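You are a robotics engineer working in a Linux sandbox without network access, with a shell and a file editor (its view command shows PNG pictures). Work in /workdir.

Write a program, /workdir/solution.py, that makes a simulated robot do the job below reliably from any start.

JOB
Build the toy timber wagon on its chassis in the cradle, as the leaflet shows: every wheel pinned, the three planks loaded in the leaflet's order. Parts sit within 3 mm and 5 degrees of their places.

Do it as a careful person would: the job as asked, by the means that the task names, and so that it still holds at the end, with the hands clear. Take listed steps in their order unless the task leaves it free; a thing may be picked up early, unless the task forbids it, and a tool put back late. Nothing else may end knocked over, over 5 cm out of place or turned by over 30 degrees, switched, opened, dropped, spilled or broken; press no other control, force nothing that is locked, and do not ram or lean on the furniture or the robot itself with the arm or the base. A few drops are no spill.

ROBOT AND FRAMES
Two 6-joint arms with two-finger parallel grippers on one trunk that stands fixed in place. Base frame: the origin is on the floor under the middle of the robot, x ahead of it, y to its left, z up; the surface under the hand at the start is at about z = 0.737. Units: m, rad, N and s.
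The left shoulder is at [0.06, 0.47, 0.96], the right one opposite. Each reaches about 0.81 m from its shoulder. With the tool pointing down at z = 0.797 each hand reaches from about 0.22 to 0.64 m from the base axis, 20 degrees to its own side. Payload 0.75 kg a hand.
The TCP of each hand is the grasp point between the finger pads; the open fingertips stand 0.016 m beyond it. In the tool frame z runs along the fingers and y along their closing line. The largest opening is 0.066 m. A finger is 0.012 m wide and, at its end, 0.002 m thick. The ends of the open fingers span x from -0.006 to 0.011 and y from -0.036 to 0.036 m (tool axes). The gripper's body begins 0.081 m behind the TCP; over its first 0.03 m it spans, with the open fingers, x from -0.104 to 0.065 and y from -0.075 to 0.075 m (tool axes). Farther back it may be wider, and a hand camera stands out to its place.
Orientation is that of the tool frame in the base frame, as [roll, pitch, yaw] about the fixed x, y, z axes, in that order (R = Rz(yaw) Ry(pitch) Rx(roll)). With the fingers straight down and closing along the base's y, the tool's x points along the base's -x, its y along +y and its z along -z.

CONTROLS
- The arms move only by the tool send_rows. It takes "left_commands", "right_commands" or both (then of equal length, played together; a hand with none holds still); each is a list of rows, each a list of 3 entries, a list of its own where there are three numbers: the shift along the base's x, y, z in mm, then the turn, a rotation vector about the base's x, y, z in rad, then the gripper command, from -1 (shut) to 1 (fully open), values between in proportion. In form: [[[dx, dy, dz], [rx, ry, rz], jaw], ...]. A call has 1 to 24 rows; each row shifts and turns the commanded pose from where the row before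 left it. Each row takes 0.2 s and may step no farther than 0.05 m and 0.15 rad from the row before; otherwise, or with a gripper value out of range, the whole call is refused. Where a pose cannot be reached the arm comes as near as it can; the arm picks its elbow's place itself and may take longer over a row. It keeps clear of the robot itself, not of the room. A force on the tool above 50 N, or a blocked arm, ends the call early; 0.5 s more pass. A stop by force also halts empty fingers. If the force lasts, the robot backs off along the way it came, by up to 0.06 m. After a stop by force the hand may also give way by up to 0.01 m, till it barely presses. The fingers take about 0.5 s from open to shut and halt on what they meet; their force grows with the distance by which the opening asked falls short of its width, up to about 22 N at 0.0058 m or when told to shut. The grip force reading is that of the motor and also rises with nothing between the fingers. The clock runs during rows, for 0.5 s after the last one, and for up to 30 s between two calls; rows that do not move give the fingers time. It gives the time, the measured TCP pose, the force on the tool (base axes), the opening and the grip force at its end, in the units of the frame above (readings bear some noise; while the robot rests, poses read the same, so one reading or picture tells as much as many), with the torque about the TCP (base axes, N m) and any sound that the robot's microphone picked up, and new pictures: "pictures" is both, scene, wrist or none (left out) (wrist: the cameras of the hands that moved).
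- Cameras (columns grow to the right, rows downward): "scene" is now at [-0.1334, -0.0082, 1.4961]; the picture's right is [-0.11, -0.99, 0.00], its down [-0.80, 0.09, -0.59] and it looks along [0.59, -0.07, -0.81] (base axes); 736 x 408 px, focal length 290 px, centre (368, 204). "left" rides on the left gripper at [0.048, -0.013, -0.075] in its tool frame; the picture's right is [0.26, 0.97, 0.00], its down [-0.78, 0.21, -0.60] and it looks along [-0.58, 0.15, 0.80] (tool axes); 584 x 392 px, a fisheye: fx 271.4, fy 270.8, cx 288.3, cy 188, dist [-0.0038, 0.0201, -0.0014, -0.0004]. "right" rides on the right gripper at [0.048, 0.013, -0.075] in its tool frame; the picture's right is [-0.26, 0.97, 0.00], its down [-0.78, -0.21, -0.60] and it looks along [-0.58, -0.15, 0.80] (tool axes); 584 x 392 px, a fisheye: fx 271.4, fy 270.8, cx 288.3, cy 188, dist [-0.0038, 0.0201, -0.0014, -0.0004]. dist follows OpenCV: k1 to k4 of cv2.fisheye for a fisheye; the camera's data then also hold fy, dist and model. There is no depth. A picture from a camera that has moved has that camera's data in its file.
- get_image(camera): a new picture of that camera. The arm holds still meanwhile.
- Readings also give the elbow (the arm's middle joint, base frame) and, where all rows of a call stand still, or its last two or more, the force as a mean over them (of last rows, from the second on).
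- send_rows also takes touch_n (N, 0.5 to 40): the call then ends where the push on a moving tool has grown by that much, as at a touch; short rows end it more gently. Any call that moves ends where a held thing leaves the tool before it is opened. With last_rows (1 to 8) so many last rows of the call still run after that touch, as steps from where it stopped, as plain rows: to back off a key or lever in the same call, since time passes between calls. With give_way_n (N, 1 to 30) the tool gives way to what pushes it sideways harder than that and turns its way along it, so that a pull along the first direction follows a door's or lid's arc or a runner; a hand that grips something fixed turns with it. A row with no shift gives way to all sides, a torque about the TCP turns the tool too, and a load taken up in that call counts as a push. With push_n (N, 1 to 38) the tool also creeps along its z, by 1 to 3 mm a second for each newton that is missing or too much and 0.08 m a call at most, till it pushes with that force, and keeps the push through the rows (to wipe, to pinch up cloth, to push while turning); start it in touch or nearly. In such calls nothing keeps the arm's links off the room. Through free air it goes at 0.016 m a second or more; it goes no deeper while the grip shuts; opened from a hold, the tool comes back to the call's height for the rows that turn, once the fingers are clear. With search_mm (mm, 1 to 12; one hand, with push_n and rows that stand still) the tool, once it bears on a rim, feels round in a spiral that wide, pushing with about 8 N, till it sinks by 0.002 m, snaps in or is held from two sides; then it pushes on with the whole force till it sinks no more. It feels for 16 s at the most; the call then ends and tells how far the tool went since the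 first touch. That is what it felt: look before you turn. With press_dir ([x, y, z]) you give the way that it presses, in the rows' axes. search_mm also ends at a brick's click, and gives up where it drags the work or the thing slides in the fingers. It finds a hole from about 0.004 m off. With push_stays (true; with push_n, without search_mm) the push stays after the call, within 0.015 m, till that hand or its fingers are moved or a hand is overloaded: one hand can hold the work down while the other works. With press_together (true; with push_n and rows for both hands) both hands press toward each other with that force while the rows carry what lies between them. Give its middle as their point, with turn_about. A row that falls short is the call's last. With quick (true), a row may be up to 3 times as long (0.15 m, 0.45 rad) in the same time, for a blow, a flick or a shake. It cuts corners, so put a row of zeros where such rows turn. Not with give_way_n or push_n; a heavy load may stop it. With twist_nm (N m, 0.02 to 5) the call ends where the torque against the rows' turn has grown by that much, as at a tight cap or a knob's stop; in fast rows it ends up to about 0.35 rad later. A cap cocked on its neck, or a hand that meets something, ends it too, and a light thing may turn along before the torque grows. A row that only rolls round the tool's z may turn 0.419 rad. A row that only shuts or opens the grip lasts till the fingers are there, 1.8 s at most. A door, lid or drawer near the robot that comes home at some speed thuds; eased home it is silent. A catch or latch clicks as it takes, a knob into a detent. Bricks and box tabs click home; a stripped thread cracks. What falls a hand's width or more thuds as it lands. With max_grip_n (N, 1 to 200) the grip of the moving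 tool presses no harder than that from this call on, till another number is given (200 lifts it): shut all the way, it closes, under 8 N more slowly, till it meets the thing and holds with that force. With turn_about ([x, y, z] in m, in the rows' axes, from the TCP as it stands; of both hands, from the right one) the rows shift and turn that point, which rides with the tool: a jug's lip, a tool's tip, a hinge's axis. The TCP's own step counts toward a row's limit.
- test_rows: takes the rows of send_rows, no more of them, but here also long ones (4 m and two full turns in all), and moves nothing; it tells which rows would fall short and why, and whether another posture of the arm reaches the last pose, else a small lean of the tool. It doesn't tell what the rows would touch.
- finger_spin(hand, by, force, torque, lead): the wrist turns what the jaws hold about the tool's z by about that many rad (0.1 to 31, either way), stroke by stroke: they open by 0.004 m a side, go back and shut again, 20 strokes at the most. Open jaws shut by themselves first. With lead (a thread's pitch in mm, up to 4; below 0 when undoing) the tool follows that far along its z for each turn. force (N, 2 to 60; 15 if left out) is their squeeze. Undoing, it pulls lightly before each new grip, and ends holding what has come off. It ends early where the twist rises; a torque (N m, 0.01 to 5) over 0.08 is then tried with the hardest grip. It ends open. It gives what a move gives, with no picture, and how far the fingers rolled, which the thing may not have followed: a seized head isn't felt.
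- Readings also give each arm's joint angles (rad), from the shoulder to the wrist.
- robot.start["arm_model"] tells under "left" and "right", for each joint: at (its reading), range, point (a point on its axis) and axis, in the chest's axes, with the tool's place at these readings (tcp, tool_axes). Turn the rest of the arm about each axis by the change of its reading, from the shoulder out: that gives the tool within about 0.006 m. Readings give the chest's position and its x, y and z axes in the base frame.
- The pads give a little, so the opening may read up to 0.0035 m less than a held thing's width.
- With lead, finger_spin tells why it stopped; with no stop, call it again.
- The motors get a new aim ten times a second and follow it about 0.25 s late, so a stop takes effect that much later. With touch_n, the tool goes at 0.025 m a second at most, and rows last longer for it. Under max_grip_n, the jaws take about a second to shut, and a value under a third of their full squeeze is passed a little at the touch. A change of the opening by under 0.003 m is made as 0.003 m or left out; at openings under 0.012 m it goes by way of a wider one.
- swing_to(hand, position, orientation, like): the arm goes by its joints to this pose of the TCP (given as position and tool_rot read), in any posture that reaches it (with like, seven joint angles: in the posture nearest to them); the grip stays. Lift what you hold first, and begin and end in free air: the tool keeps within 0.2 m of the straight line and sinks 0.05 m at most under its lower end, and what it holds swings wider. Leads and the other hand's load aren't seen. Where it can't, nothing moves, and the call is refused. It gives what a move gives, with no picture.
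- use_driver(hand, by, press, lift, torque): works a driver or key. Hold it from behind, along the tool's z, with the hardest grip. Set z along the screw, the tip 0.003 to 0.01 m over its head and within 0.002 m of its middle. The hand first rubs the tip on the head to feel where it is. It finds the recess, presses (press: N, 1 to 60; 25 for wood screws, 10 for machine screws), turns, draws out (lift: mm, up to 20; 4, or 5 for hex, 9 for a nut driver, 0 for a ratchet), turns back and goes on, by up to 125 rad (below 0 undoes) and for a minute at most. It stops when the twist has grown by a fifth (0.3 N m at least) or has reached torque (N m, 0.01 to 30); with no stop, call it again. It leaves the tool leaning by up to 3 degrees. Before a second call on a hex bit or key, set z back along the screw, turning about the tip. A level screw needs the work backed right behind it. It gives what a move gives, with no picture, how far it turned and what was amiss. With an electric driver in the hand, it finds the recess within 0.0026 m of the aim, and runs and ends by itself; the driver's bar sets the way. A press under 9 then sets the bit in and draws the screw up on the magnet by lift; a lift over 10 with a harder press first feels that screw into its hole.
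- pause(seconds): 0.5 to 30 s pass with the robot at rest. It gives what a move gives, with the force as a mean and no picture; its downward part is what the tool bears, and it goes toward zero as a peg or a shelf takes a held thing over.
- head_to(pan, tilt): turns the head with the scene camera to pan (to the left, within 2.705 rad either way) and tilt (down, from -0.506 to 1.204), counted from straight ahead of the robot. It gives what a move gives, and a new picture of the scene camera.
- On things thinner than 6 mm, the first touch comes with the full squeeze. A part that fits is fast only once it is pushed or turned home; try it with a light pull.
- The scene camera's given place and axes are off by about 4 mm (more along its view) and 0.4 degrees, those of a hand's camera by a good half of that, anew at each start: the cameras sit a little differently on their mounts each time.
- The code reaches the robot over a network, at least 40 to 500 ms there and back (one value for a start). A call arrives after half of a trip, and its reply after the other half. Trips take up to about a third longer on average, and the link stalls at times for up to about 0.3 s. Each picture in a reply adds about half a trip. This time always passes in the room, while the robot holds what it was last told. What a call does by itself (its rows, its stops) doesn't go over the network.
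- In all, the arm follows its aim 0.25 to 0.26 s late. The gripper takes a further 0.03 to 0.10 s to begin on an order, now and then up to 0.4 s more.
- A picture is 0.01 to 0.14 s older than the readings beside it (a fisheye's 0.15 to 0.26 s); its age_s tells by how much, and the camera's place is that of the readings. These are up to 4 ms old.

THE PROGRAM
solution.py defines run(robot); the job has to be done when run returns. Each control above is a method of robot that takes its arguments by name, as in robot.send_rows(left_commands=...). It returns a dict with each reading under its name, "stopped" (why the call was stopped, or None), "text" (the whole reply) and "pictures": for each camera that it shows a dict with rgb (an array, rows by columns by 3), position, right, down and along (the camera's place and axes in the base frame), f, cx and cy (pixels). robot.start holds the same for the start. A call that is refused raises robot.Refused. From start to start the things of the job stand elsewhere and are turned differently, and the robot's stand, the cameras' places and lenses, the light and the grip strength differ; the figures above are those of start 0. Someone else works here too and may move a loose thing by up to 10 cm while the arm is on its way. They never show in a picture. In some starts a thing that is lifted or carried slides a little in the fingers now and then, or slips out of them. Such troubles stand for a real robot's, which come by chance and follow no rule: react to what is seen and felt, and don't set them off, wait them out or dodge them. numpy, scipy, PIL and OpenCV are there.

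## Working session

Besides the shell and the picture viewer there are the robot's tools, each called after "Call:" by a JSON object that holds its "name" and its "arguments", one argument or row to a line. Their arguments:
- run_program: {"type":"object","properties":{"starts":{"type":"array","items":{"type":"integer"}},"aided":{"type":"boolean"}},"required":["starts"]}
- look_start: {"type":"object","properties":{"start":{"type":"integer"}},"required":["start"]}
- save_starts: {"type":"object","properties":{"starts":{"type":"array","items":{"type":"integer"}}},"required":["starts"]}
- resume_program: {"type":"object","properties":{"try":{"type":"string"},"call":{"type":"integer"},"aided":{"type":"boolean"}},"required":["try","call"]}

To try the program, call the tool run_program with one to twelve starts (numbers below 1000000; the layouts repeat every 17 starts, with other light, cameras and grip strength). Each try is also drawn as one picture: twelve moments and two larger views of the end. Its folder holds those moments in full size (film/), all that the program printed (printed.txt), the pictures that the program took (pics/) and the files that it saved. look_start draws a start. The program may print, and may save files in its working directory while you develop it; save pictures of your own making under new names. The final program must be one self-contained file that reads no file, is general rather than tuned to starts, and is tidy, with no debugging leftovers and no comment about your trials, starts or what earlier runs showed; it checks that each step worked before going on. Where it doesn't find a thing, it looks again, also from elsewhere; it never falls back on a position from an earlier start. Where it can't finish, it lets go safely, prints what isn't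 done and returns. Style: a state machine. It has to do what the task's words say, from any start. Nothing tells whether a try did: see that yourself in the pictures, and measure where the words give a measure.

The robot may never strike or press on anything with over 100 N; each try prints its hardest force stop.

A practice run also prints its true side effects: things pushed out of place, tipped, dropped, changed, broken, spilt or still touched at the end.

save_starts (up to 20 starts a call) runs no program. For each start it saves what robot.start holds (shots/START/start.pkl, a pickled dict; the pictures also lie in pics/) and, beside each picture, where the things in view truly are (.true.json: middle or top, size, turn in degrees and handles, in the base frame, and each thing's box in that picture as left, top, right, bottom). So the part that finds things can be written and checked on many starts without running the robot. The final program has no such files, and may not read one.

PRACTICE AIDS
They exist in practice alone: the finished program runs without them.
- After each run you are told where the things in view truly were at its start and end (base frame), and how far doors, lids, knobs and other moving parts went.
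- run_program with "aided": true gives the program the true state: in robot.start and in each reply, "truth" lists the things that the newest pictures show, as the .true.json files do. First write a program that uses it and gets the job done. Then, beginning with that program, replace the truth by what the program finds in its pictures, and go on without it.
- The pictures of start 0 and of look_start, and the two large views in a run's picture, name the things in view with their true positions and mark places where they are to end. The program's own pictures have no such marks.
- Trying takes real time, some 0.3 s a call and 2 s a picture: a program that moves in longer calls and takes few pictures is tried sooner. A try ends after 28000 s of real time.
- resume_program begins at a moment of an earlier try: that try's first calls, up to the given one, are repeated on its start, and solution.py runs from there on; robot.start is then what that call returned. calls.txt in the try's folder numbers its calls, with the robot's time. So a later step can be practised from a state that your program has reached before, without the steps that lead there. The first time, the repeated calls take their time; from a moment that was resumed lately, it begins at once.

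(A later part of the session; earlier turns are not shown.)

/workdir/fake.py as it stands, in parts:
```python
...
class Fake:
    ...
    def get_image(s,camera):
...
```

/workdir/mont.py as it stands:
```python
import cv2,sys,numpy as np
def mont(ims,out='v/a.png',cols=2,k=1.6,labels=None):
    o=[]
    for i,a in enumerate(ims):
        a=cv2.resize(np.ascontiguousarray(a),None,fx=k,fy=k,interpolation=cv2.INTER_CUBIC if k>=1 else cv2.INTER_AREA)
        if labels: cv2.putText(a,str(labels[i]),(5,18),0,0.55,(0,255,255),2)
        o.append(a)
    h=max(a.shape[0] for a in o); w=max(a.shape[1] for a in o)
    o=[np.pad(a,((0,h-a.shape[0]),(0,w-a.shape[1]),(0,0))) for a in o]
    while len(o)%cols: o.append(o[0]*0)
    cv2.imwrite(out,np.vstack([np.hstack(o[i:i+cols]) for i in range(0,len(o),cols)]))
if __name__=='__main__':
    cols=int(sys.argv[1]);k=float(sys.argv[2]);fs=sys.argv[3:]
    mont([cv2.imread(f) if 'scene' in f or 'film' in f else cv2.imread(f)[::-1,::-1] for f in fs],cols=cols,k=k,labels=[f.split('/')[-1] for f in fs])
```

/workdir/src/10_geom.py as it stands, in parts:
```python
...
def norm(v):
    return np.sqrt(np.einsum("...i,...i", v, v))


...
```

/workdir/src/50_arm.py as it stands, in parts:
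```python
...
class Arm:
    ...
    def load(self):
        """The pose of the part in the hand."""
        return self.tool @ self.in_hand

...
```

Call:
{"name": "run_program", "arguments": {
  "starts": [130,131,132,133,134,135,136,137,144,162]
}}

```text
start 130: the program ran to its end; ended at 1321 s after 613 calls; force stops 0; side effects: none; picture: runs/028_start130/film.png
truly, at the start (base frame, m): small wheel middle [0.403, 0.15, 0.78], turned -171.0 degrees; linchpin middle [0.596, -0.334, 0.757], turned -175.0 degrees; small wheel middle [0.444, -0.245, 0.78], turned -171.0 degrees; linchpin middle [0.464, -0.447, 0.757], turned 78.0 degrees; large wheel middle [0.499, 0.16, 0.788], turned 6.0 degrees; linchpin middle [0.638, -0.268, 0.757], turned -135.0 degrees; large wheel middle [0.54, -0.235, 0.788], turned 6.0 degrees; linchpin middle [0.502, -0.421, 0.757], turned -69.0 degrees; wagon bolster middle [0.367, -0.255, 0.761], turned -93.0 degrees; wagon bolster middle [0.679, -0.217, 0.761], turned 112.0 degrees; wagon stake middle [0.443, -0.377, 0.791], turned -84.0 degrees; wagon stake middle [0.486, -0.372, 0.791], turned -84.0 degrees; wagon stake middle [0.529, -0.368, 0.791], turned -84.0 degrees; wagon stake middle [0.573, -0.363, 0.791], turned -84.0 degrees; dark toy plank middle [0.442, 0.237, 0.765], turned -84.0 degrees; pale toy plank middle [0.435, 0.312, 0.765], turned -84.0 degrees
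truly, at the end (base frame, m): small wheel middle [0.479, 0.013, 0.782], turned 6.0 degrees; linchpin middle [0.476, 0.032, 0.787], turned -26.0 degrees; small wheel middle [0.49, -0.099, 0.782], turned 6.0 degrees; large wheel middle [0.61, 0.025, 0.789], turned 6.0 degrees; linchpin middle [0.624, -0.104, 0.795], turned -117.0 degrees; large wheel middle [0.621, -0.084, 0.789], turned 6.0 degrees; linchpin middle [0.493, -0.118, 0.787], turned -155.0 degrees; wagon bolster middle [0.615, -0.03, 0.825], turned -84.0 degrees; wagon bolster middle [0.484, -0.044, 0.825], turned -85.0 degrees; wagon stake middle [0.487, -0.071, 0.851], turned 0.0 degrees; wagon stake middle [0.482, -0.016, 0.851], turned -96.0 degrees; wagon stake middle [0.618, -0.057, 0.851], turned 2.0 degrees; wagon stake middle [0.613, -0.002, 0.851], turned 19.0 degrees; dark toy plank middle [0.551, -0.037, 0.84], turned 96.0 degrees; pale toy plank middle [0.551, -0.036, 0.852], turned 96.0 degrees; reddish toy plank middle [0.551, -0.037, 0.863], turned 96.0 degrees
The wagon is built.

start 131: the program ran to its end; ended at 1543 s after 648 calls; force stops 0; side effects: none; picture: runs/028_start131/film.png
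truly, at the start (base frame, m): small wheel middle [0.418, 0.246, 0.778], turned -171.0 degrees; linchpin middle [0.365, -0.1, 0.755], turned -5.0 degrees; small wheel middle [0.401, -0.141, 0.778], turned -171.0 degrees; linchpin middle [0.329, -0.193, 0.755], turned 95.0 degrees; large wheel middle [0.512, 0.242, 0.785], turned -3.0 degrees; linchpin middle [0.577, -0.318, 0.755], turned -45.0 degrees; large wheel middle [0.496, -0.145, 0.785], turned -3.0 degrees; linchpin middle [0.481, -0.342, 0.755], turned 56.0 degrees; wagon bolster middle [0.356, 0.138, 0.759], turned -56.0 degrees; wagon bolster middle [0.445, 0.194, 0.759], turned -174.0 degrees; wagon stake middle [0.381, -0.268, 0.788], turned -92.0 degrees; wagon stake middle [0.424, -0.27, 0.788], turned -92.0 degrees; wagon stake middle [0.466, -0.272, 0.788], turned -92.0 degrees; wagon stake middle [0.509, -0.274, 0.788], turned -92.0 degrees; dark toy plank middle [0.469, 0.325, 0.763], turned -92.0 degrees; pale toy plank middle [0.472, 0.398, 0.763], turned -92.0 degrees
truly, at the end (base frame, m): small wheel middle [0.471, 0.103, 0.779], turned 177.0 degrees; linchpin middle [0.472, 0.123, 0.784], turned 22.0 degrees; small wheel middle [0.466, -0.006, 0.779], turned -3.0 degrees; large wheel middle [0.6, 0.096, 0.786], turned -3.0 degrees; linchpin middle [0.593, -0.031, 0.792], turned -136.0 degrees; large wheel middle [0.594, -0.01, 0.786], turned -3.0 degrees; linchpin middle [0.465, -0.024, 0.784], turned 166.0 degrees; wagon bolster middle [0.468, 0.049, 0.821], turned 86.0 degrees; wagon bolster middle [0.597, 0.043, 0.821], turned 86.0 degrees; wagon stake middle [0.467, 0.022, 0.846], turned -153.0 degrees; wagon stake middle [0.47, 0.076, 0.846], turned -130.0 degrees; wagon stake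 middle [0.595, 0.017, 0.846], turned 62.0 degrees; wagon stake middle [0.599, 0.07, 0.846], turned -151.0 degrees; dark toy plank middle [0.532, 0.046, 0.836], turned 87.0 degrees; pale toy plank middle [0.535, 0.046, 0.847], turned 87.0 degrees; reddish toy plank middle [0.534, 0.046, 0.859], turned 87.0 degrees
The wagon is built.

start 132: the program ran to its end; ended at 1399 s after 637 calls; force stops 0; side effects: none; picture: runs/028_start132/film.png
truly, at the start (base frame, m): small wheel middle [0.399, 0.289, 0.787], turned -44.0 degrees; linchpin middle [0.553, -0.199, 0.763], turned -78.0 degrees; small wheel middle [0.436, -0.116, 0.787], turned -44.0 degrees; linchpin middle [0.346, 0.084, 0.763], turned 116.0 degrees; large wheel middle [0.498, 0.298, 0.795], turned -119.0 degrees; linchpin middle [0.41, -0.295, 0.763], turned -119.0 degrees; large wheel middle [0.535, -0.107, 0.795], turned -119.0 degrees; linchpin middle [0.565, -0.013, 0.763], turned 81.0 degrees; wagon bolster middle [0.333, 0.165, 0.768], turned 111.0 degrees; wagon bolster middle [0.369, -0.016, 0.768], turned 158.0 degrees; wagon stake middle [0.433, -0.251, 0.798], turned -85.0 degrees; wagon stake middle [0.478, -0.247, 0.798], turned -85.0 degrees; wagon stake middle [0.522, -0.243, 0.798], turned -85.0 degrees; wagon stake middle [0.567, -0.239, 0.798], turned -85.0 degrees; dark toy plank middle [0.441, 0.378, 0.772], turned -85.0 degrees; pale toy plank middle [0.434, 0.455, 0.772], turned -85.0 degrees
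truly, at the end (base frame, m): small wheel middle [0.473, 0.149, 0.788], turned -175.0 degrees; linchpin middle [0.471, 0.17, 0.794], turned 17.0 degrees; small wheel middle [0.483, 0.038, 0.788], turned 5.0 degrees; large wheel middle [0.608, 0.16, 0.796], turned 5.0 degrees; large wheel middle [0.617, 0.049, 0.796], turned 5.0 degrees; linchpin middle [0.619, 0.027, 0.802], turned 136.0 degrees; wagon bolster middle [0.613, 0.104, 0.833], turned -87.0 degrees; wagon bolster middle [0.478, 0.093, 0.833], turned 94.0 degrees; wagon stake middle [0.48, 0.065, 0.859], turned -5.0 degrees; wagon stake middle [0.476, 0.122, 0.859], turned 37.0 degrees; wagon stake middle [0.614, 0.076, 0.859], turned -4.0 degrees; wagon stake middle [0.611, 0.132, 0.859], turned 19.0 degrees; dark toy plank middle [0.546, 0.098, 0.848], turned 95.0 degrees; pale toy plank middle [0.545, 0.099, 0.86], turned 95.0 degrees; reddish toy plank middle [0.545, 0.099, 0.872], turned 95.0 degrees; plywood panel middle [0.579, -0.782, 0.818], turned -83.0 degrees
Setback: the fingers did not close on the linchpin
The wagon is built.

start 133: the program ran to its end; ended at 1848 s after 771 calls; force stops 0; side effects: none; picture: runs/028_start133/film.png
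truly, at the start (base frame, m): small wheel middle [0.394, 0.161, 0.774], turned -3.0 degrees; linchpin middle [0.471, -0.281, 0.75], turned -19.0 degrees; small wheel middle [0.371, -0.239, 0.774], turned -3.0 degrees; linchpin middle [0.544, -0.183, 0.75], turned 6.0 degrees; large wheel middle [0.492, 0.156, 0.782], turned -169.0 degrees; linchpin middle [0.478, -0.412, 0.75], turned -10.0 degrees; large wheel middle [0.469, -0.244, 0.782], turned -169.0 degrees; linchpin middle [0.516, -0.422, 0.75], turned 116.0 degrees; wagon bolster middle [0.435, -0.167, 0.755], turned -11.0 degrees; wagon bolster middle [0.322, -0.044, 0.755], turned -150.0 degrees; wagon stake middle [0.349, -0.369, 0.785], turned -93.0 degrees; wagon stake middle [0.393, -0.372, 0.785], turned -93.0 degrees; wagon stake middle [0.437, -0.374, 0.785], turned -93.0 degrees; wagon stake middle [0.481, -0.377, 0.785], turned -93.0 degrees; dark toy plank middle [0.448, 0.241, 0.759], turned -93.0 degrees; pale toy plank middle [0.452, 0.317, 0.759], turned -93.0 degrees
truly, at the end (base frame, m): small wheel middle [0.446, 0.012, 0.775], turned 176.0 degrees; linchpin middle [0.448, 0.032, 0.781], turned 1.0 degrees; small wheel middle [0.439, -0.099, 0.775], turned 176.0 degrees; linchpin middle [0.571, -0.128, 0.789], turned 166.0 degrees; large wheel middle [0.579, 0.003, 0.783], turned -4.0 degrees; linchpin middle [0.438, -0.12, 0.781], turned 166.0 degrees; large wheel middle [0.572, -0.107, 0.783], turned -4.0 degrees; wagon bolster middle [0.575, -0.052, 0.819], turned 86.0 degrees; wagon bolster middle [0.443, -0.043, 0.819], turned -95.0 degrees; wagon stake middle [0.441, -0.071, 0.845], turned -151.0 degrees; wagon stake middle [0.445, -0.016, 0.845], turned -131.0 degrees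; wagon stake middle [0.573, -0.079, 0.845], turned -127.0 degrees; wagon stake middle [0.577, -0.024, 0.845], turned -172.0 degrees; dark toy plank middle [0.509, -0.047, 0.834], turned 87.0 degrees; pale toy plank middle [0.51, -0.048, 0.846], turned 87.0 degrees; reddish toy plank middle [0.51, -0.048, 0.858], turned 86.0 degrees
Setback: the rear left linchpin does not go in
Setback: the rear left linchpin is not home
Setback: stopped in row 4 (left hand): the held thing left the tool; the commanded pose is now the measured one
The wagon is built.

start 134: the program ran to its end; ended at 1346 s after 602 calls; force stops 0; side effects: none; picture: runs/028_start134/film.png
truly, at the start (base frame, m): small wheel middle [0.52, 0.155, 0.783], turned -1.0 degrees; linchpin middle [0.453, -0.257, 0.759], turned -42.0 degrees; small wheel middle [0.511, -0.25, 0.783], turned -1.0 degrees; linchpin middle [0.734, -0.294, 0.759], turned 124.0 degrees; large wheel middle [0.619, 0.152, 0.791], turned -116.0 degrees; linchpin middle [0.481, -0.051, 0.759], turned 127.0 degrees; large wheel middle [0.609, -0.252, 0.791], turned -116.0 degrees; linchpin middle [0.459, -0.22, 0.759], turned -76.0 degrees; wagon bolster middle [0.464, 0.043, 0.763], turned 111.0 degrees; wagon bolster middle [0.468, -0.184, 0.763], turned -173.0 degrees; wagon stake middle [0.493, -0.383, 0.794], turned -91.0 degrees; wagon stake middle [0.537, -0.384, 0.794], turned -91.0 degrees; wagon stake middle [0.582, -0.385, 0.794], turned -91.0 degrees; wagon stake middle [0.626, -0.386, 0.794], turned -91.0 degrees; dark toy plank middle [0.571, 0.237, 0.767], turned -91.0 degrees; pale toy plank middle [0.573, 0.314, 0.767], turned -91.0 degrees
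truly, at the end (base frame, m): small wheel middle [0.579, 0.005, 0.784], turned -1.0 degrees; linchpin middle [0.577, -0.128, 0.79], turned -108.0 degrees; small wheel middle [0.577, -0.107, 0.784], turned -1.0 degrees; linchpin middle [0.579, 0.026, 0.79], turned 100.0 degrees; large wheel middle [0.714, 0.002, 0.792], turned -1.0 degrees; large wheel middle [0.711, -0.109, 0.792], turned -1.0 degrees; wagon bolster middle [0.712, -0.053, 0.828], turned 91.0 degrees; wagon bolster middle [0.578, -0.051, 0.828], turned 88.0 degrees; wagon stake middle [0.577, -0.079, 0.854], turned -127.0 degrees; wagon stake middle [0.579, -0.023, 0.854], turned -113.0 degrees; wagon stake middle [0.713, -0.081, 0.854], turned -173.0 degrees; wagon stake middle [0.712, -0.025, 0.854], turned -148.0 degrees; dark toy plank middle [0.646, -0.051, 0.844], turned 89.0 degrees; pale toy plank middle [0.646, -0.053, 0.855], turned 89.0 degrees; reddish toy plank middle [0.646, -0.051, 0.867], turned 89.0 degrees
The wagon is built.

start 135: the program ran to its end; ended at 1461 s after 644 calls; force stops 0; side effects: none; picture: runs/028_start135/film.png
truly, at the start (base frame, m): small wheel middle [0.3, 0.28, 0.775], turned 14.0 degrees; small wheel middle [0.395, -0.102, 0.775], turned 14.0 degrees; linchpin middle [0.602, -0.159, 0.752], turned -123.0 degrees; large wheel middle [0.394, 0.303, 0.783], turned 14.0 degrees; large wheel middle [0.488, -0.079, 0.783], turned 14.0 degrees; linchpin middle [0.445, -0.121, 0.752], turned 85.0 degrees; wagon bolster middle [0.281, 0.198, 0.756], turned -77.0 degrees; wagon bolster middle [0.611, -0.071, 0.756], turned -113.0 degrees; wagon stake middle [0.412, -0.232, 0.786], turned -76.0 degrees; wagon stake middle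 [0.454, -0.221, 0.786], turned -76.0 degrees; wagon stake middle [0.496, -0.211, 0.786], turned -76.0 degrees; wagon stake middle [0.538, -0.201, 0.786], turned -76.0 degrees; dark toy plank middle [0.327, 0.371, 0.76], turned -76.0 degrees; pale toy plank middle [0.309, 0.444, 0.76], turned -76.0 degrees; reddish toy plank middle [0.479, 0.389, 0.76], turned 14.0 degrees; wagon chassis middle [0.455, 0.116, 0.794], turned -76.0 degrees
truly, at the end (base frame, m): small wheel middle [0.395, 0.153, 0.777], turned -167.0 degrees; small wheel middle [0.42, 0.046, 0.777], turned 13.0 degrees; large wheel middle [0.522, 0.183, 0.784], turned 13.0 degrees; large wheel middle [0.547, 0.077, 0.784], turned 13.0 degrees; linchpin middle [0.39, 0.173, 0.782], turned 15.0 degrees; wagon bolster middle [0.534, 0.13, 0.819], turned 103.0 degrees; wagon bolster middle [0.407, 0.1, 0.819], turned -77.0 degrees; wagon stake middle [0.413, 0.073, 0.845], turned 6.0 degrees; wagon stake middle [0.401, 0.127, 0.845], turned -88.0 degrees; wagon stake middle [0.54, 0.104, 0.845], turned 9.0 degrees; wagon stake middle [0.528, 0.157, 0.845], turned 34.0 degrees; dark toy plank middle [0.471, 0.116, 0.835], turned 104.0 degrees; pale toy plank middle [0.471, 0.114, 0.846], turned 104.0 degrees; reddish toy plank middle [0.47, 0.115, 0.858], turned -77.0 degrees; plywood panel middle [0.636, -0.746, 0.807], turned -74.0 degrees
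The wagon is built.

start 136: the program ran to its end; ended at 1534 s after 687 calls; force stops 0; side effects: none; picture: runs/028_start136/film.png
truly, at the start (base frame, m): small wheel middle [0.488, 0.114, 0.776], turned -143.0 degrees; linchpin middle [0.501, -0.325, 0.769], turned 81.0 degrees; small wheel middle [0.446, -0.269, 0.776], turned -143.0 degrees; linchpin middle [0.393, -0.13, 0.754], turned 161.0 degrees; large wheel middle [0.582, 0.103, 0.784], turned -6.0 degrees; large wheel middle [0.539, -0.279, 0.784], turned -6.0 degrees; wagon bolster middle [0.428, -0.036, 0.758], turned 102.0 degrees; wagon bolster middle [0.433, 0.056, 0.758], turned -21.0 degrees; wagon stake middle [0.417, -0.393, 0.787], turned -96.0 degrees; wagon stake middle [0.459, -0.398, 0.787], turned -96.0 degrees; wagon stake middle [0.501, -0.403, 0.787], turned -96.0 degrees; wagon stake middle [0.543, -0.408, 0.787], turned -96.0 degrees; dark toy plank middle [0.544, 0.188, 0.762], turned -96.0 degrees; pale toy plank middle [0.552, 0.261, 0.762], turned -96.0 degrees; reddish toy plank middle [0.688, 0.153, 0.762], turned -6.0 degrees; wagon chassis middle [0.574, -0.09, 0.795], turned -96.0 degrees
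truly, at the end (base frame, m): small wheel middle [0.53, -0.028, 0.778], turned -7.0 degrees; linchpin middle [0.515, -0.154, 0.783], turned 175.0 degrees; small wheel middle [0.517, -0.135, 0.778], turned -7.0 degrees; large wheel middle [0.657, -0.044, 0.785], turned -7.0 degrees; large wheel middle [0.644, -0.149, 0.785], turned -7.0 degrees; wagon bolster middle [0.65, -0.096, 0.819], turned 85.0 degrees; wagon bolster middle [0.523, -0.081, 0.819], turned 83.0 degrees; wagon stake middle [0.52, -0.108, 0.845], turned -155.0 degrees; wagon stake middle [0.526, -0.055, 0.845], turned -130.0 degrees; wagon stake middle [0.648, -0.122, 0.845], turned -146.0 degrees; dark toy plank middle [0.586, -0.088, 0.834], turned 83.0 degrees; pale toy plank middle [0.585, -0.088, 0.846], turned 83.0 degrees; reddish toy plank middle [0.587, -0.088, 0.857], turned 84.0 degrees
Setback: the front right wheel does not go in
Setback: the linchpin is not where it was
The wagon is built.

start 137: the program ran to its end; ended at 1456 s after 660 calls; force stops 0; side effects: none; picture: runs/028_start137/film.png
truly, at the start (base frame, m): small wheel middle [0.485, 0.211, 0.789], turned -11.0 degrees; linchpin middle [0.449, -0.436, 0.754], turned 49.0 degrees; small wheel middle [0.41, -0.177, 0.789], turned -11.0 degrees; linchpin middle [0.466, -0.223, 0.766], turned 67.0 degrees; large wheel middle [0.58, 0.193, 0.797], turned -11.0 degrees; linchpin middle [0.405, -0.341, 0.766], turned 74.0 degrees; large wheel middle [0.505, -0.195, 0.797], turned -11.0 degrees; linchpin middle [0.351, -0.319, 0.766], turned 27.0 degrees; wagon bolster middle [0.415, 0.063, 0.77], turned -120.0 degrees; wagon bolster middle [0.593, -0.159, 0.77], turned 63.0 degrees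; wagon stake middle [0.371, -0.302, 0.8], turned -101.0 degrees; wagon stake middle [0.414, -0.31, 0.8], turned -101.0 degrees; wagon stake middle [0.456, -0.318, 0.8], turned -101.0 degrees; wagon stake middle [0.499, -0.326, 0.8], turned -101.0 degrees; dark toy plank middle [0.548, 0.282, 0.774], turned -101.0 degrees; pale toy plank middle [0.562, 0.356, 0.774], turned -101.0 degrees
truly, at the end (base frame, m): small wheel middle [0.512, 0.061, 0.791], turned -11.0 degrees; small wheel middle [0.491, -0.045, 0.791], turned -11.0 degrees; linchpin middle [0.616, -0.091, 0.804], turned -27.0 degrees; large wheel middle [0.64, 0.036, 0.798], turned -11.0 degrees; large wheel middle [0.619, -0.07, 0.798], turned -11.0 degrees; linchpin middle [0.487, -0.066, 0.796], turned 145.0 degrees; wagon bolster middle [0.63, -0.017, 0.834], turned -100.0 degrees; wagon bolster middle [0.501, 0.008, 0.834], turned 79.0 degrees; wagon stake middle [0.496, -0.019, 0.86], turned -30.0 degrees; wagon stake middle [0.625, -0.044, 0.86], turned -138.0 degrees; wagon stake middle [0.635, 0.01, 0.86], turned -3.0 degrees; dark toy plank middle [0.567, -0.005, 0.849], turned 79.0 degrees; pale toy plank middle [0.566, -0.003, 0.86], turned 79.0 degrees; reddish toy plank middle [0.565, -0.004, 0.872], turned 79.0 degrees; plywood panel middle [0.359, -0.862, 0.821], turned -99.0 degrees
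The wagon is built.

start 144: the program ran to its end; ended at 1681 s after 722 calls; force stops 0; side effects: none; picture: runs/028_start144/film.png
truly, at the start (base frame, m): small wheel middle [0.494, 0.145, 0.78], turned -10.0 degrees; linchpin middle [0.342, -0.33, 0.758], turned 85.0 degrees; small wheel middle [0.428, -0.23, 0.78], turned -10.0 degrees; linchpin middle [0.463, -0.203, 0.758], turned 98.0 degrees; large wheel middle [0.586, 0.129, 0.788], turned -10.0 degrees; linchpin middle [0.38, -0.314, 0.758], turned -91.0 degrees; large wheel middle [0.519, -0.246, 0.788], turned -10.0 degrees; linchpin middle [0.371, -0.06, 0.759], turned 150.0 degrees; wagon bolster middle [0.362, -0.245, 0.762], turned 76.0 degrees; wagon bolster middle [0.495, -0.168, 0.762], turned 2.0 degrees; wagon stake middle [0.392, -0.351, 0.791], turned -100.0 degrees; wagon stake middle [0.433, -0.359, 0.791], turned -100.0 degrees; wagon stake middle [0.475, -0.366, 0.791], turned -100.0 degrees; wagon stake middle [0.516, -0.373, 0.791], turned -100.0 degrees; dark toy plank middle [0.554, 0.214, 0.766], turned -100.0 degrees; pale toy plank middle [0.566, 0.286, 0.766], turned -100.0 degrees
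truly, at the end (base frame, m): small wheel middle [0.527, -0.001, 0.781], turned -10.0 degrees; small wheel middle [0.508, -0.105, 0.781], turned -10.0 degrees; linchpin middle [0.628, -0.147, 0.794], turned -168.0 degrees; large wheel middle [0.651, -0.024, 0.789], turned -10.0 degrees; large wheel middle [0.632, -0.126, 0.789], turned -10.0 degrees; linchpin middle [0.504, -0.123, 0.787], turned 16.0 degrees; wagon bolster middle [0.517, -0.052, 0.823], turned -101.0 degrees; wagon bolster middle [0.641, -0.075, 0.823], turned -100.0 degrees; wagon stake middle [0.512, -0.078, 0.848], turned -40.0 degrees; wagon stake middle [0.522, -0.026, 0.848], turned -26.0 degrees; wagon stake middle [0.637, -0.101, 0.848], turned -15.0 degrees; wagon stake middle [0.646, -0.049, 0.848], turned -167.0 degrees; dark toy plank middle [0.582, -0.065, 0.837], turned 80.0 degrees; pale toy plank middle [0.579, -0.064, 0.849], turned 80.0 degrees; reddish toy plank middle [0.58, -0.064, 0.86], turned 80.0 degrees
The wagon is built.

start 162: the program ran to its end; ended at 1618 s after 621 calls; force stops 0; side effects: wagon pin2 on the floor; picture: runs/028_start162/film.png
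truly, at the start (base frame, m): small wheel middle [0.363, 0.237, 0.779], turned 15.0 degrees; linchpin middle [0.398, -0.029, 0.755], turned -168.0 degrees; small wheel middle [0.463, -0.146, 0.779], turned 15.0 degrees; linchpin middle [0.666, -0.139, 0.755], turned -178.0 degrees; large wheel middle [0.456, 0.262, 0.787], turned -120.0 degrees; linchpin middle [0.369, -0.106, 0.755], turned 12.0 degrees; large wheel middle [0.557, -0.121, 0.787], turned -120.0 degrees; linchpin middle [0.664, -0.068, 0.755], turned 45.0 degrees; wagon bolster middle [0.334, 0.152, 0.76], turned 134.0 degrees; wagon bolster middle [0.469, -0.078, 0.76], turned 169.0 degrees; wagon stake middle [0.483, -0.275, 0.79], turned -75.0 degrees; wagon stake middle [0.525, -0.264, 0.79], turned -75.0 degrees; wagon stake middle [0.567, -0.253, 0.79], turned -75.0 degrees; wagon stake middle [0.609, -0.242, 0.79], turned -75.0 degrees; dark toy plank middle [0.388, 0.329, 0.764], turned -75.0 degrees; pale toy plank middle [0.369, 0.401, 0.764], turned -75.0 degrees
truly, at the end (base frame, m): small wheel middle [0.456, 0.113, 0.78], turned 14.0 degrees; small wheel middle [0.483, 0.006, 0.78], turned 14.0 degrees; large wheel middle [0.583, 0.144, 0.788], turned 14.0 degrees; linchpin middle [0.257, -0.153, 0.004], turned -60.0 degrees; large wheel middle [0.61, 0.039, 0.788], turned 14.0 degrees; wagon bolster middle [0.334, 0.151, 0.76], turned 134.0 degrees; wagon bolster middle [0.468, -0.079, 0.76], turned 169.0 degrees; wagon stake middle [0.481, -0.277, 0.79], turned -75.0 degrees; wagon stake middle [0.523, -0.266, 0.79], turned -75.0 degrees; wagon stake middle [0.565, -0.255, 0.79], turned -75.0 degrees; wagon stake middle [0.607, -0.244, 0.79], turned -75.0 degrees; dark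 toy plank middle [0.388, 0.33, 0.764], turned -78.0 degrees; pale toy plank middle [0.37, 0.401, 0.764], turned -75.0 degrees; reddish toy plank middle [0.54, 0.347, 0.764], turned 14.0 degrees
Setback: the fingers did not close on the linchpin
Setback: the linchpin is not where it was
Setback: the linchpin is not where it was
Setback: stopped in row 5 (left hand): the held thing left the tool; the commanded pose is now the measured one
Not done: front left linchpin, rear bolster, front bolster, rear left stake, rear right stake, front left stake, front right stake, dark plank, pale plank, reddish plank
```

```bash
cd /workdir && for d in runs/028_*; do cp -r $d data/logs/ ; done; ls runs/028_start162 runs/028_start162/film; awk '$1>=55 && $1<=135' runs/028_start162/calls.txt | awk '{printf "%s:%s:%s  ", $1,$2,substr($4,1,1)}'; echo; awk '$4=="get_image"{n++; if($1>=55&&$1<=135) printf "%s->%s ", $1, n}' runs/028_start162/calls.txt; ls runs/028_start162/pics | grep png | sed -n '25,50p' | tr '\n' ' '
```

```text
runs/028_start162:
calls.txt
film
film.png
pics
printed.txt
solution.py

runs/028_start162/film:
00_0s.png
01_43s.png
02_87s.png
03_181s.png
04_255s.png
05_365s.png
06_586s.png
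07_812s.png
08_1060s.png
09_1241s.png
10_1450s.png
11_1618s.png
55:199.0:s  56:200.6:s  57:200.8:g  58:204.9:s  59:206.1:s  60:206.4:g  61:211.8:s  62:212.1:g  63:215.8:s  64:216.9:s  65:217.3:g  66:223.1:s  67:224.4:s  68:224.7:g  69:228.5:s  70:228.8:g  71:235.8:s  72:236.2:g  73:238.3:s  74:238.5:g  75:240.4:s  76:242.2:s  77:243.9:s  78:246.5:s  79:250.7:s  80:250.9:g  81:255.2:s  82:258.8:s  83:262.9:s  84:263.2:g  85:267.3:s  86:267.5:g  87:272.2:s  88:277.4:s  89:277.7:g  90:283.6:s  91:289.2:s  92:289.5:g  93:295.6:s  94:300.7:s  95:300.9:g  96:304.8:s  97:305.0:g  98:308.5:s  99:308.8:g  100:313.0:s  101:313.3:g  102:316.8:s  103:317.1:g  104:321.4:s  105:321.6:g  106:327.4:s  107:327.7:g  108:331.3:s  109:331.6:g  110:336.9:s  111:337.2:g  112:341.5:s  113:341.8:g  114:346.5:s  115:346.7:g  116:352.4:s  117:358.0:s  118:358.3:g  119:365.5:s  120:370.9:s  121:371.1:g  122:377.8:s  123:381.3:s  124:384.5:s  125:384.8:g  126:389.4:s  127:392.8:s  128:398.5:s  129:398.7:g  130:402.2:s  131:402.4:g  132:408.1:s  133:408.4:g  134:412.9:s  135:413.1:g  
57->20 60->21 62->22 65->23 68->24 70->25 72->26 74->27 80->28 84->29 86->30 89->31 92->32 95->33 97->34 99->35 101->36 103->37 105->38 107->39 109->40 111->41 113->42 115->43 118->44 121->45 125->46 129->47 131->48 133->49 135->50 081_right.png 085_right.png 088_right.png 091_right.png 093_right.png 095_right.png 102_right.png 107_left.png 109_left.png 113_right.png 117_left.png 120_right.png 123_right.png 125_right.png 127_right.png 129_right.png 132_right.png 134_right.png 136_right.png 138_right.png 141_right.png 143_right.png 146_left.png 150_right.png 154_left.png 159_right.png 
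```

```bash
cd /workdir && ls runs/028_start162/pics | grep png | head -40 | tr '\n' ' '; echo; python3 - <<'EOF'
import json,glob
for f in sorted(glob.glob('runs/028_start162/pics/*.json'))[18:36]:
    j=json.load(open(f)); print(f.split('/')[-1], [round(x,3) for x in j['position']], [k for k in j if k not in('position','right','down','along','f','fy','cx','cy','dist','model')], j.get('age_s'))
EOF
```

```text
000_left.png 000_right.png 000_scene.png 003_scene.png 006_right.png 008_right.png 012_right.png 016_right.png 019_right.png 022_right.png 026_left.png 029_left.png 032_left.png 036_left.png 039_left.png 042_left.png 047_left.png 055_right.png 062_left.png 064_left.png 069_right.png 072_right.png 075_right.png 079_right.png 081_right.png 085_right.png 088_right.png 091_right.png 093_right.png 095_right.png 102_right.png 107_left.png 109_left.png 113_right.png 117_left.png 120_right.png 123_right.png 125_right.png 127_right.png 129_right.png 
062_left.json [0.243, 0.163, 0.9] ['age_s'] 0.176
064_left.json [0.307, 0.203, 0.912] ['age_s'] 0.2
069_right.json [0.362, -0.096, 0.893] ['age_s'] 0.165
072_right.json [0.307, -0.056, 0.881] ['age_s'] 0.172
075_right.json [0.554, -0.222, 0.901] ['age_s'] 0.191
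079_right.json [0.469, -0.147, 0.92] ['age_s'] 0.166
081_right.json [0.521, -0.209, 0.918] ['age_s'] 0.185
085_right.json [0.518, -0.124, 0.88] ['age_s'] 0.173
088_right.json [0.339, -0.179, 0.898] ['age_s'] 0.187
091_right.json [0.287, -0.134, 0.889] ['age_s'] 0.187
093_right.json [0.373, -0.165, 0.873] ['age_s'] 0.167
095_right.json [0.373, -0.164, 0.855] ['age_s'] 0.191
102_right.json [0.368, -0.142, 0.88] ['age_s'] 0.17
107_left.json [0.301, 0.338, 0.941] ['age_s'] 0.195
109_left.json [0.449, 0.344, 0.94] ['age_s'] 0.204
113_right.json [0.381, -0.184, 0.961] ['age_s'] 0.193
117_left.json [0.26, 0.196, 0.937] ['age_s'] 0.188
120_right.json [0.479, -0.268, 0.97] ['age_s'] 0.182
```

```bash
cd /workdir && P=runs/028_start162/pics && python3 mont.py 2 1.4 $P/091_right.png $P/093_right.png $P/095_right.png $P/102_right.png
```

```text
(no output)
```

View /workdir/v/a.png

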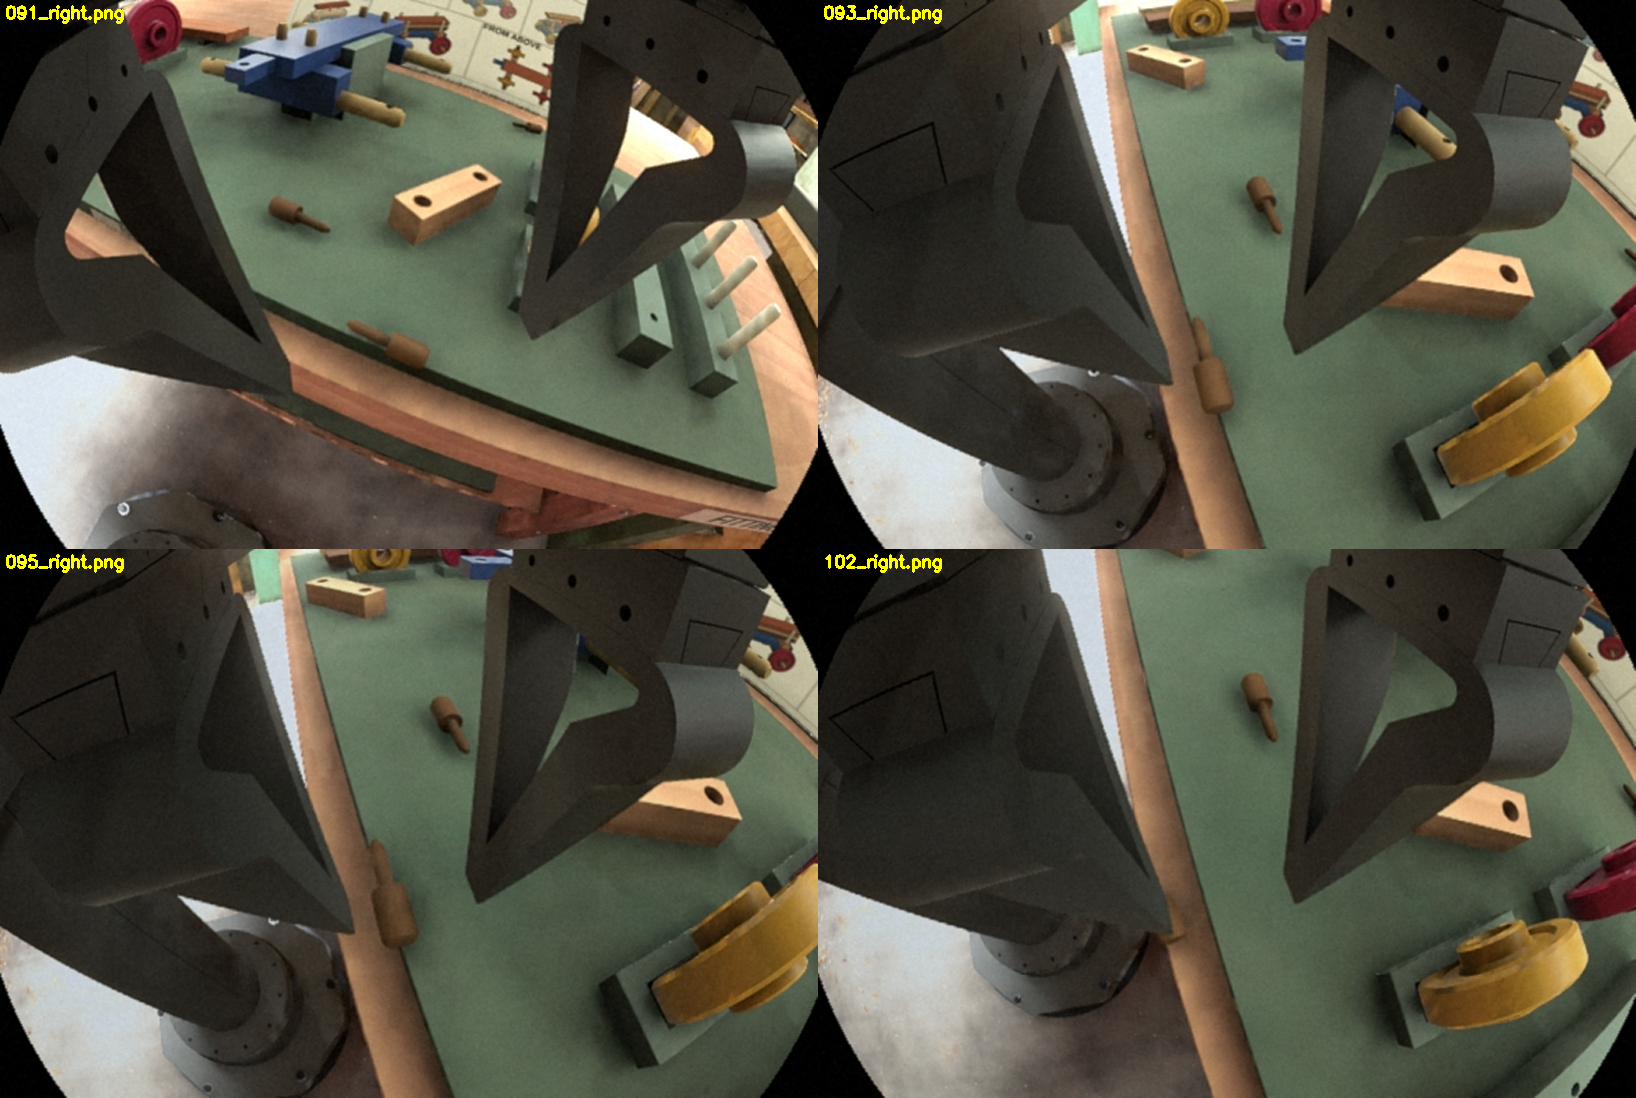

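```bash
cd /workdir && cp solution.py old/solution028.py && cat > solution.py <<'EOF'
def show(tag, r):
    pins=[([round(1000*c,1) for c in t['centre']],t.get('tilt')) for t in r.get('truth') or [] if 'linchpin' in t['name'] and 'centre' in t and t['centre'][0]<.385]
    print(tag, r.get('clock'), r.get('right_position'), r.get('right_ft_force'), r.get('right_finger_gap'), pins)
def run(robot):
    show('start', robot.start)
    show('pic', robot.get_image(camera='right'))
    show('pause', robot.pause(seconds=1))
    show('pic', robot.get_image(camera='right'))
EOF
```

```text
(no output)
```

Call:
{"name": "resume_program", "arguments": {
  "try": "028_start162",
  "call": 75,
  "aided": true
}}

```text
start 162: the program ran to its end; ended at 243 s after 3 calls; force stops 0; side effects: wagon board is still touched; picture: runs/029_start162/film.png
truly, at the start (base frame, m): small wheel middle [0.363, 0.237, 0.779], turned 15.0 degrees; linchpin middle [0.398, -0.029, 0.755], turned -168.0 degrees; small wheel middle [0.463, -0.146, 0.779], turned 15.0 degrees; linchpin middle [0.666, -0.139, 0.755], turned -178.0 degrees; large wheel middle [0.456, 0.262, 0.787], turned -120.0 degrees; linchpin middle [0.369, -0.106, 0.755], turned 12.0 degrees; large wheel middle [0.557, -0.121, 0.787], turned -120.0 degrees; linchpin middle [0.664, -0.068, 0.755], turned 45.0 degrees; wagon bolster middle [0.334, 0.152, 0.76], turned 134.0 degrees; wagon bolster middle [0.469, -0.078, 0.76], turned 169.0 degrees; wagon stake middle [0.483, -0.275, 0.79], turned -75.0 degrees; wagon stake middle [0.525, -0.264, 0.79], turned -75.0 degrees; wagon stake middle [0.567, -0.253, 0.79], turned -75.0 degrees; wagon stake middle [0.609, -0.242, 0.79], turned -75.0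 degrees; dark toy plank middle [0.388, 0.329, 0.764], turned -75.0 degrees; pale toy plank middle [0.369, 0.401, 0.764], turned -75.0 degrees
truly, at the end (base frame, m): small wheel middle [0.363, 0.237, 0.779], turned 15.0 degrees; linchpin middle [0.394, -0.03, 0.756], turned -168.0 degrees; small wheel middle [0.463, -0.146, 0.779], turned 15.0 degrees; large wheel middle [0.456, 0.262, 0.787], turned 9.0 degrees; linchpin middle [0.351, -0.107, 0.744], turned -154.0 degrees; large wheel middle [0.557, -0.121, 0.787], turned 9.0 degrees; linchpin middle [0.667, -0.066, 0.756], turned 45.0 degrees; wagon bolster middle [0.334, 0.152, 0.76], turned 134.0 degrees; wagon bolster middle [0.469, -0.078, 0.76], turned 169.0 degrees; dark toy plank middle [0.388, 0.329, 0.764], turned -75.0 degrees; pale toy plank middle [0.369, 0.401, 0.764], turned -75.0 degrees; reddish toy plank middle [0.54, 0.348, 0.764], turned 15.0 degrees; wagon jig board middle [0.492, 0.066, 0.774], turned -75.0 degrees; wagon chassis middle [0.52, 0.074, 0.797], turned -75.0 degrees
start 240.4 [0.3733, -0.1101, 0.7694] [0.0, 0.0, 1.0] 0.033 [([369.0, -106.0, 755.0], 90)]
pic None None None None [([363.0, -107.0, 751.0], 93)]
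pause 242.5 [0.3733, -0.1101, 0.7694] [0.1, 0.1, 2.4] 0.033 [([351.0, -107.0, 744.0], 90)]
pic None None None None [([351.0, -107.0, 744.0], 90)]
```

```bash
cd /workdir && python3 - <<'EOF'
import json,glob,numpy as np
T=np.array([.351,-.107,.744]); out=[]
for f in sorted(glob.glob('runs/028_start162/pics/*.json'))[30:110]:
    j=json.load(open(f)); d=T-np.array(j['position']); c=d@np.array(j['along'])/np.linalg.norm(d)
    if c>.85 and np.linalg.norm(d)<.33: out.append('%s d%.0f a%.0f'%(f.split('/')[-1][:-5],1000*np.linalg.norm(d),np.degrees(np.arccos(c))))
print(out)
EOF
```

```text
['102_right d142 a12', '127_right d265 a12', '129_right d261 a25', '132_right d246 a30', '159_right d166 a18', '161_right d161 a14', '174_right d159 a20', '176_right d161 a17', '200_right d255 a9', '202_right d231 a23', '216_right d161 a17', '218_right d150 a13', '229_right d261 a25', '241_right d247 a30', '281_right d231 a23', '290_right d247 a28']
```

```bash
cd /workdir && P=runs/028_start162/pics && python3 mont.py 3 1 $P/127_right.png $P/159_right.png $P/161_right.png $P/174_right.png $P/176_right.png $P/200_right.png $P/216_right.png $P/218_right.png $P/229_right.png
```

```text
(no output)
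```

View /workdir/v/a.png

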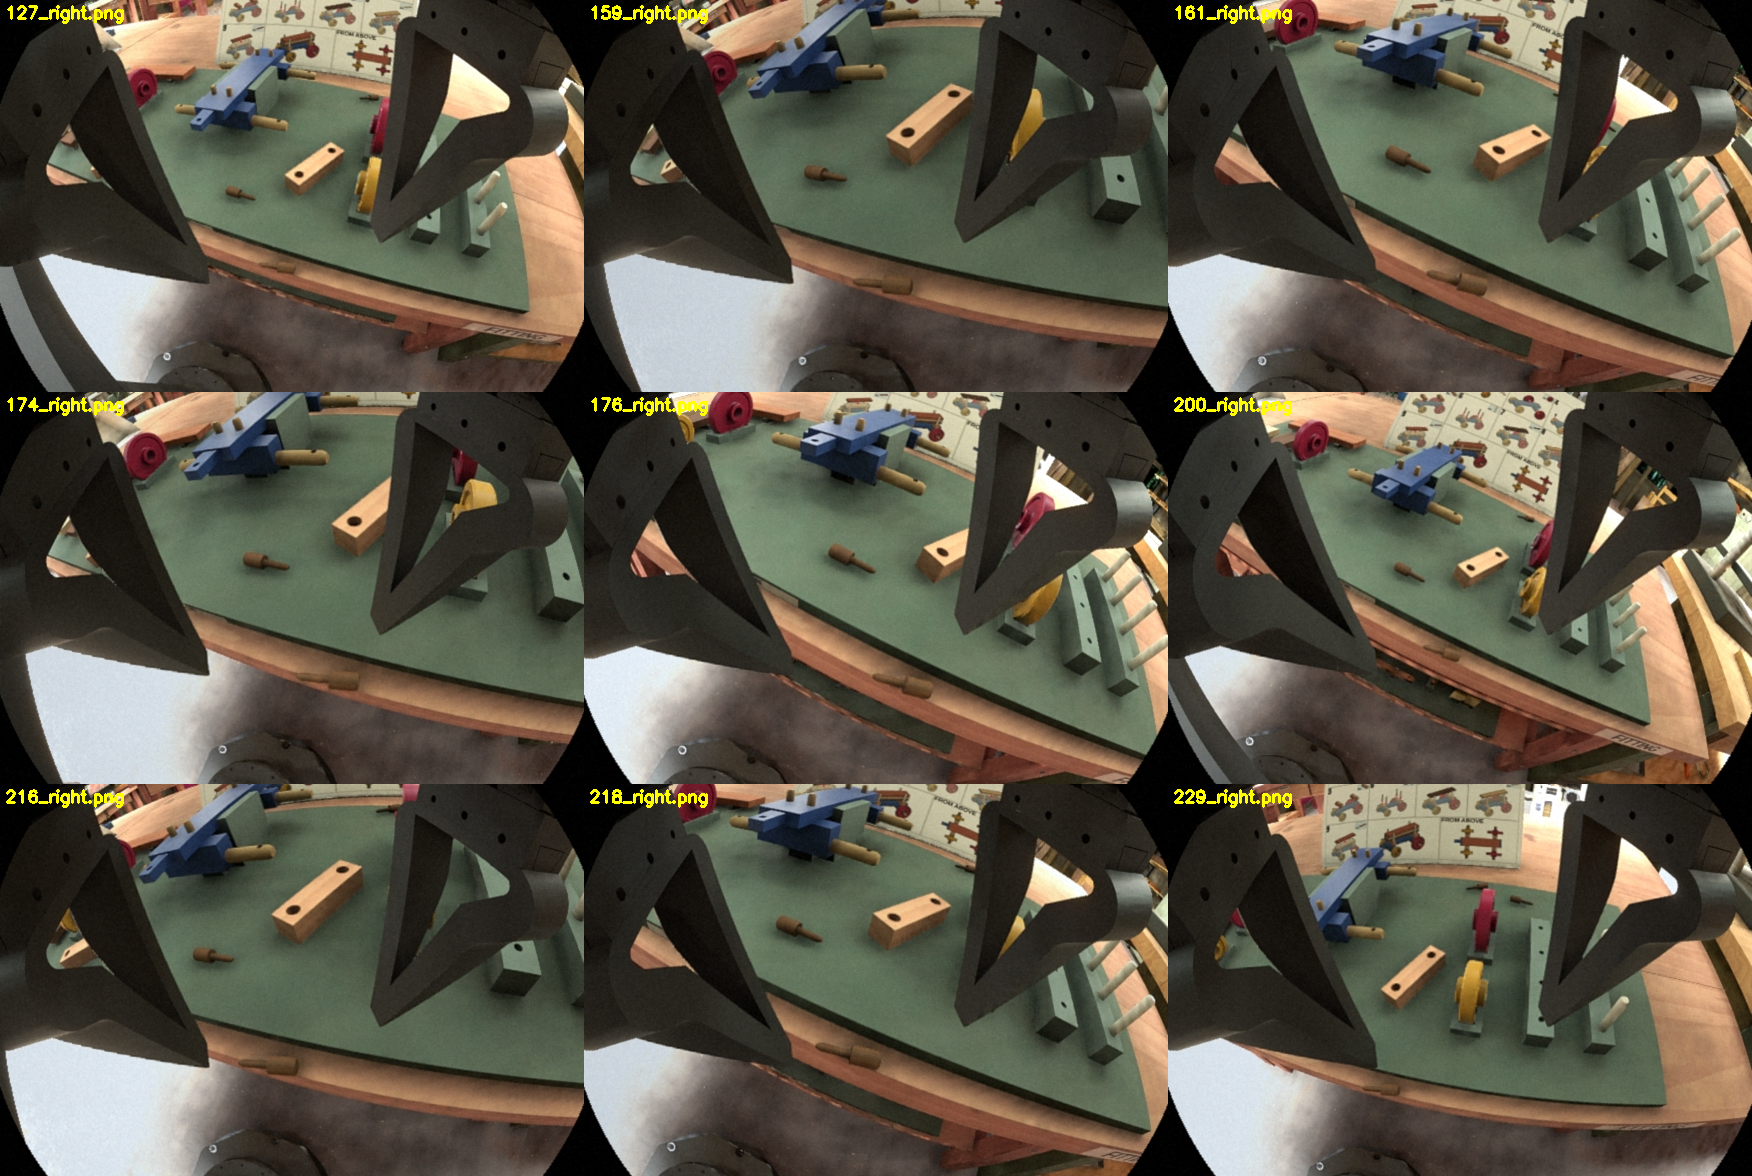

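```bash
cd /workdir && cat dev.py | head -60; cat fb.py; cat rs.py | head -40
```

```text
import glob, pickle, json, time, sys
def load(g,upto='99'):
    for f in sorted(glob.glob(__import__('os').environ.get('SRC','/workdir/src')+'/*.py')):
        if f.split('/')[-1][:2]<=upto: exec(compile(open(f).read(),f,'exec'),g)
load(globals())
from mont import mont
np.set_printoptions(precision=2,suppress=True,linewidth=200)
def overlay(view,bodies,others=(),k=2,spacing=3,crop=None,flip=True):
    im=cv2.resize(view.rgb[...,::-1].astype(np.uint8),None,fx=k,fy=k,interpolation=cv2.INTER_CUBIC)
    if bodies:
      e=Edges(view,bodies,others,spacing)
      if len(e.points):
        uv=view.pixels(e.points); off,w=e.match(uv,2.5)
        for p,o,ww in zip(uv,off,w):
            c=(0,255,0) if ww>0.1 and abs(o)<1.2 else (255,0,255)
            cv2.circle(im,tuple(int(round(x*16)) for x in (p+0.5)*k-0.5),14,c,-1,cv2.LINE_AA,4)
    if crop is not None:
        (u,v),r=crop; u=int(np.clip(u,r,view.rgb.shape[1]-r)); v=int(np.clip(v,r,view.rgb.shape[0]-r))
        im=im[int((v-r)*k):int((v+r)*k),int((u-r)*k):int((u+r)*k)]
    return im[::-1,::-1] if view.dist is not None and flip else im
# survey finder benchmark
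import os
os.environ['OMP_NUM_THREADS']=os.environ['OPENBLAS_NUM_THREADS']='1'
from fd import *
cv2.setNumThreads(1)
def one(d):
    RNG.bit_generator.state=np.random.default_rng(int(os.environ.get("SEED",0))).bit_generator.state
    site,V,T=data(d); s=site.scale; out=[]
    for kind in (site.parts[7].kind,site.parts[-1].kind)[:int(os.environ.get('K',2))]:
        F=Finder(site,kind,V); C=F.candidates(); tr=[t for t in T if kind.name in t['name']]; cen=lambda P:apply(P,(0,0,-10*s*(kind.name=='linchpin')))
        best=[max([(q,P) for q,P in C if norm(cen(P)-t['p'])<20],key=first,default=(0,None)) for t in tr]
        out.append(([b[0] for b in best],[q for q,P in C if q>.45 and all(norm(cen(P)-t['p'])>=20 for t in tr)]))
        for q,P in C:
            if q>.58 and all(norm(cen(P)-t['p'])>=20 for t in tr): print(d,kind.name,'%.2f'%q,P[:3,3].round(),P[2,:3].round(1),[t['p'].round() for t in tr])
        for p,(q,P) in zip([p for p in site.parts if p.kind is kind],best): p.pose=P
    return out
D=sorted(glob.glob('data/logs/01[678]*')); R=multiprocessing.Pool(2).map(one,D,1)
for k in range(len(R[0])):
    a=np.concatenate([r[k][0] for r in R]); f=np.concatenate([r[k][1] for r in R]); print('bol pin'.split()[k],len(a),'lowest',np.sort(a)[:8],'median %.2f'%np.median(a),'false',len(f),np.sort(f)[::-1][:8])
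# offline restore of a Builder from a checkpoint
from lg import *
import io
class Up(pickle.Unpickler):
    def persistent_load(s,i): return None if i=='REC' else globals()[i]
def restore(run,n):
    d='data/logs/'+run; f=[f for f in sorted(glob.glob(d+'/ck*.pkl')) if int(f[-8:-4])<=n][-1]
    return Up(open(f,'rb')).load()[0]
```

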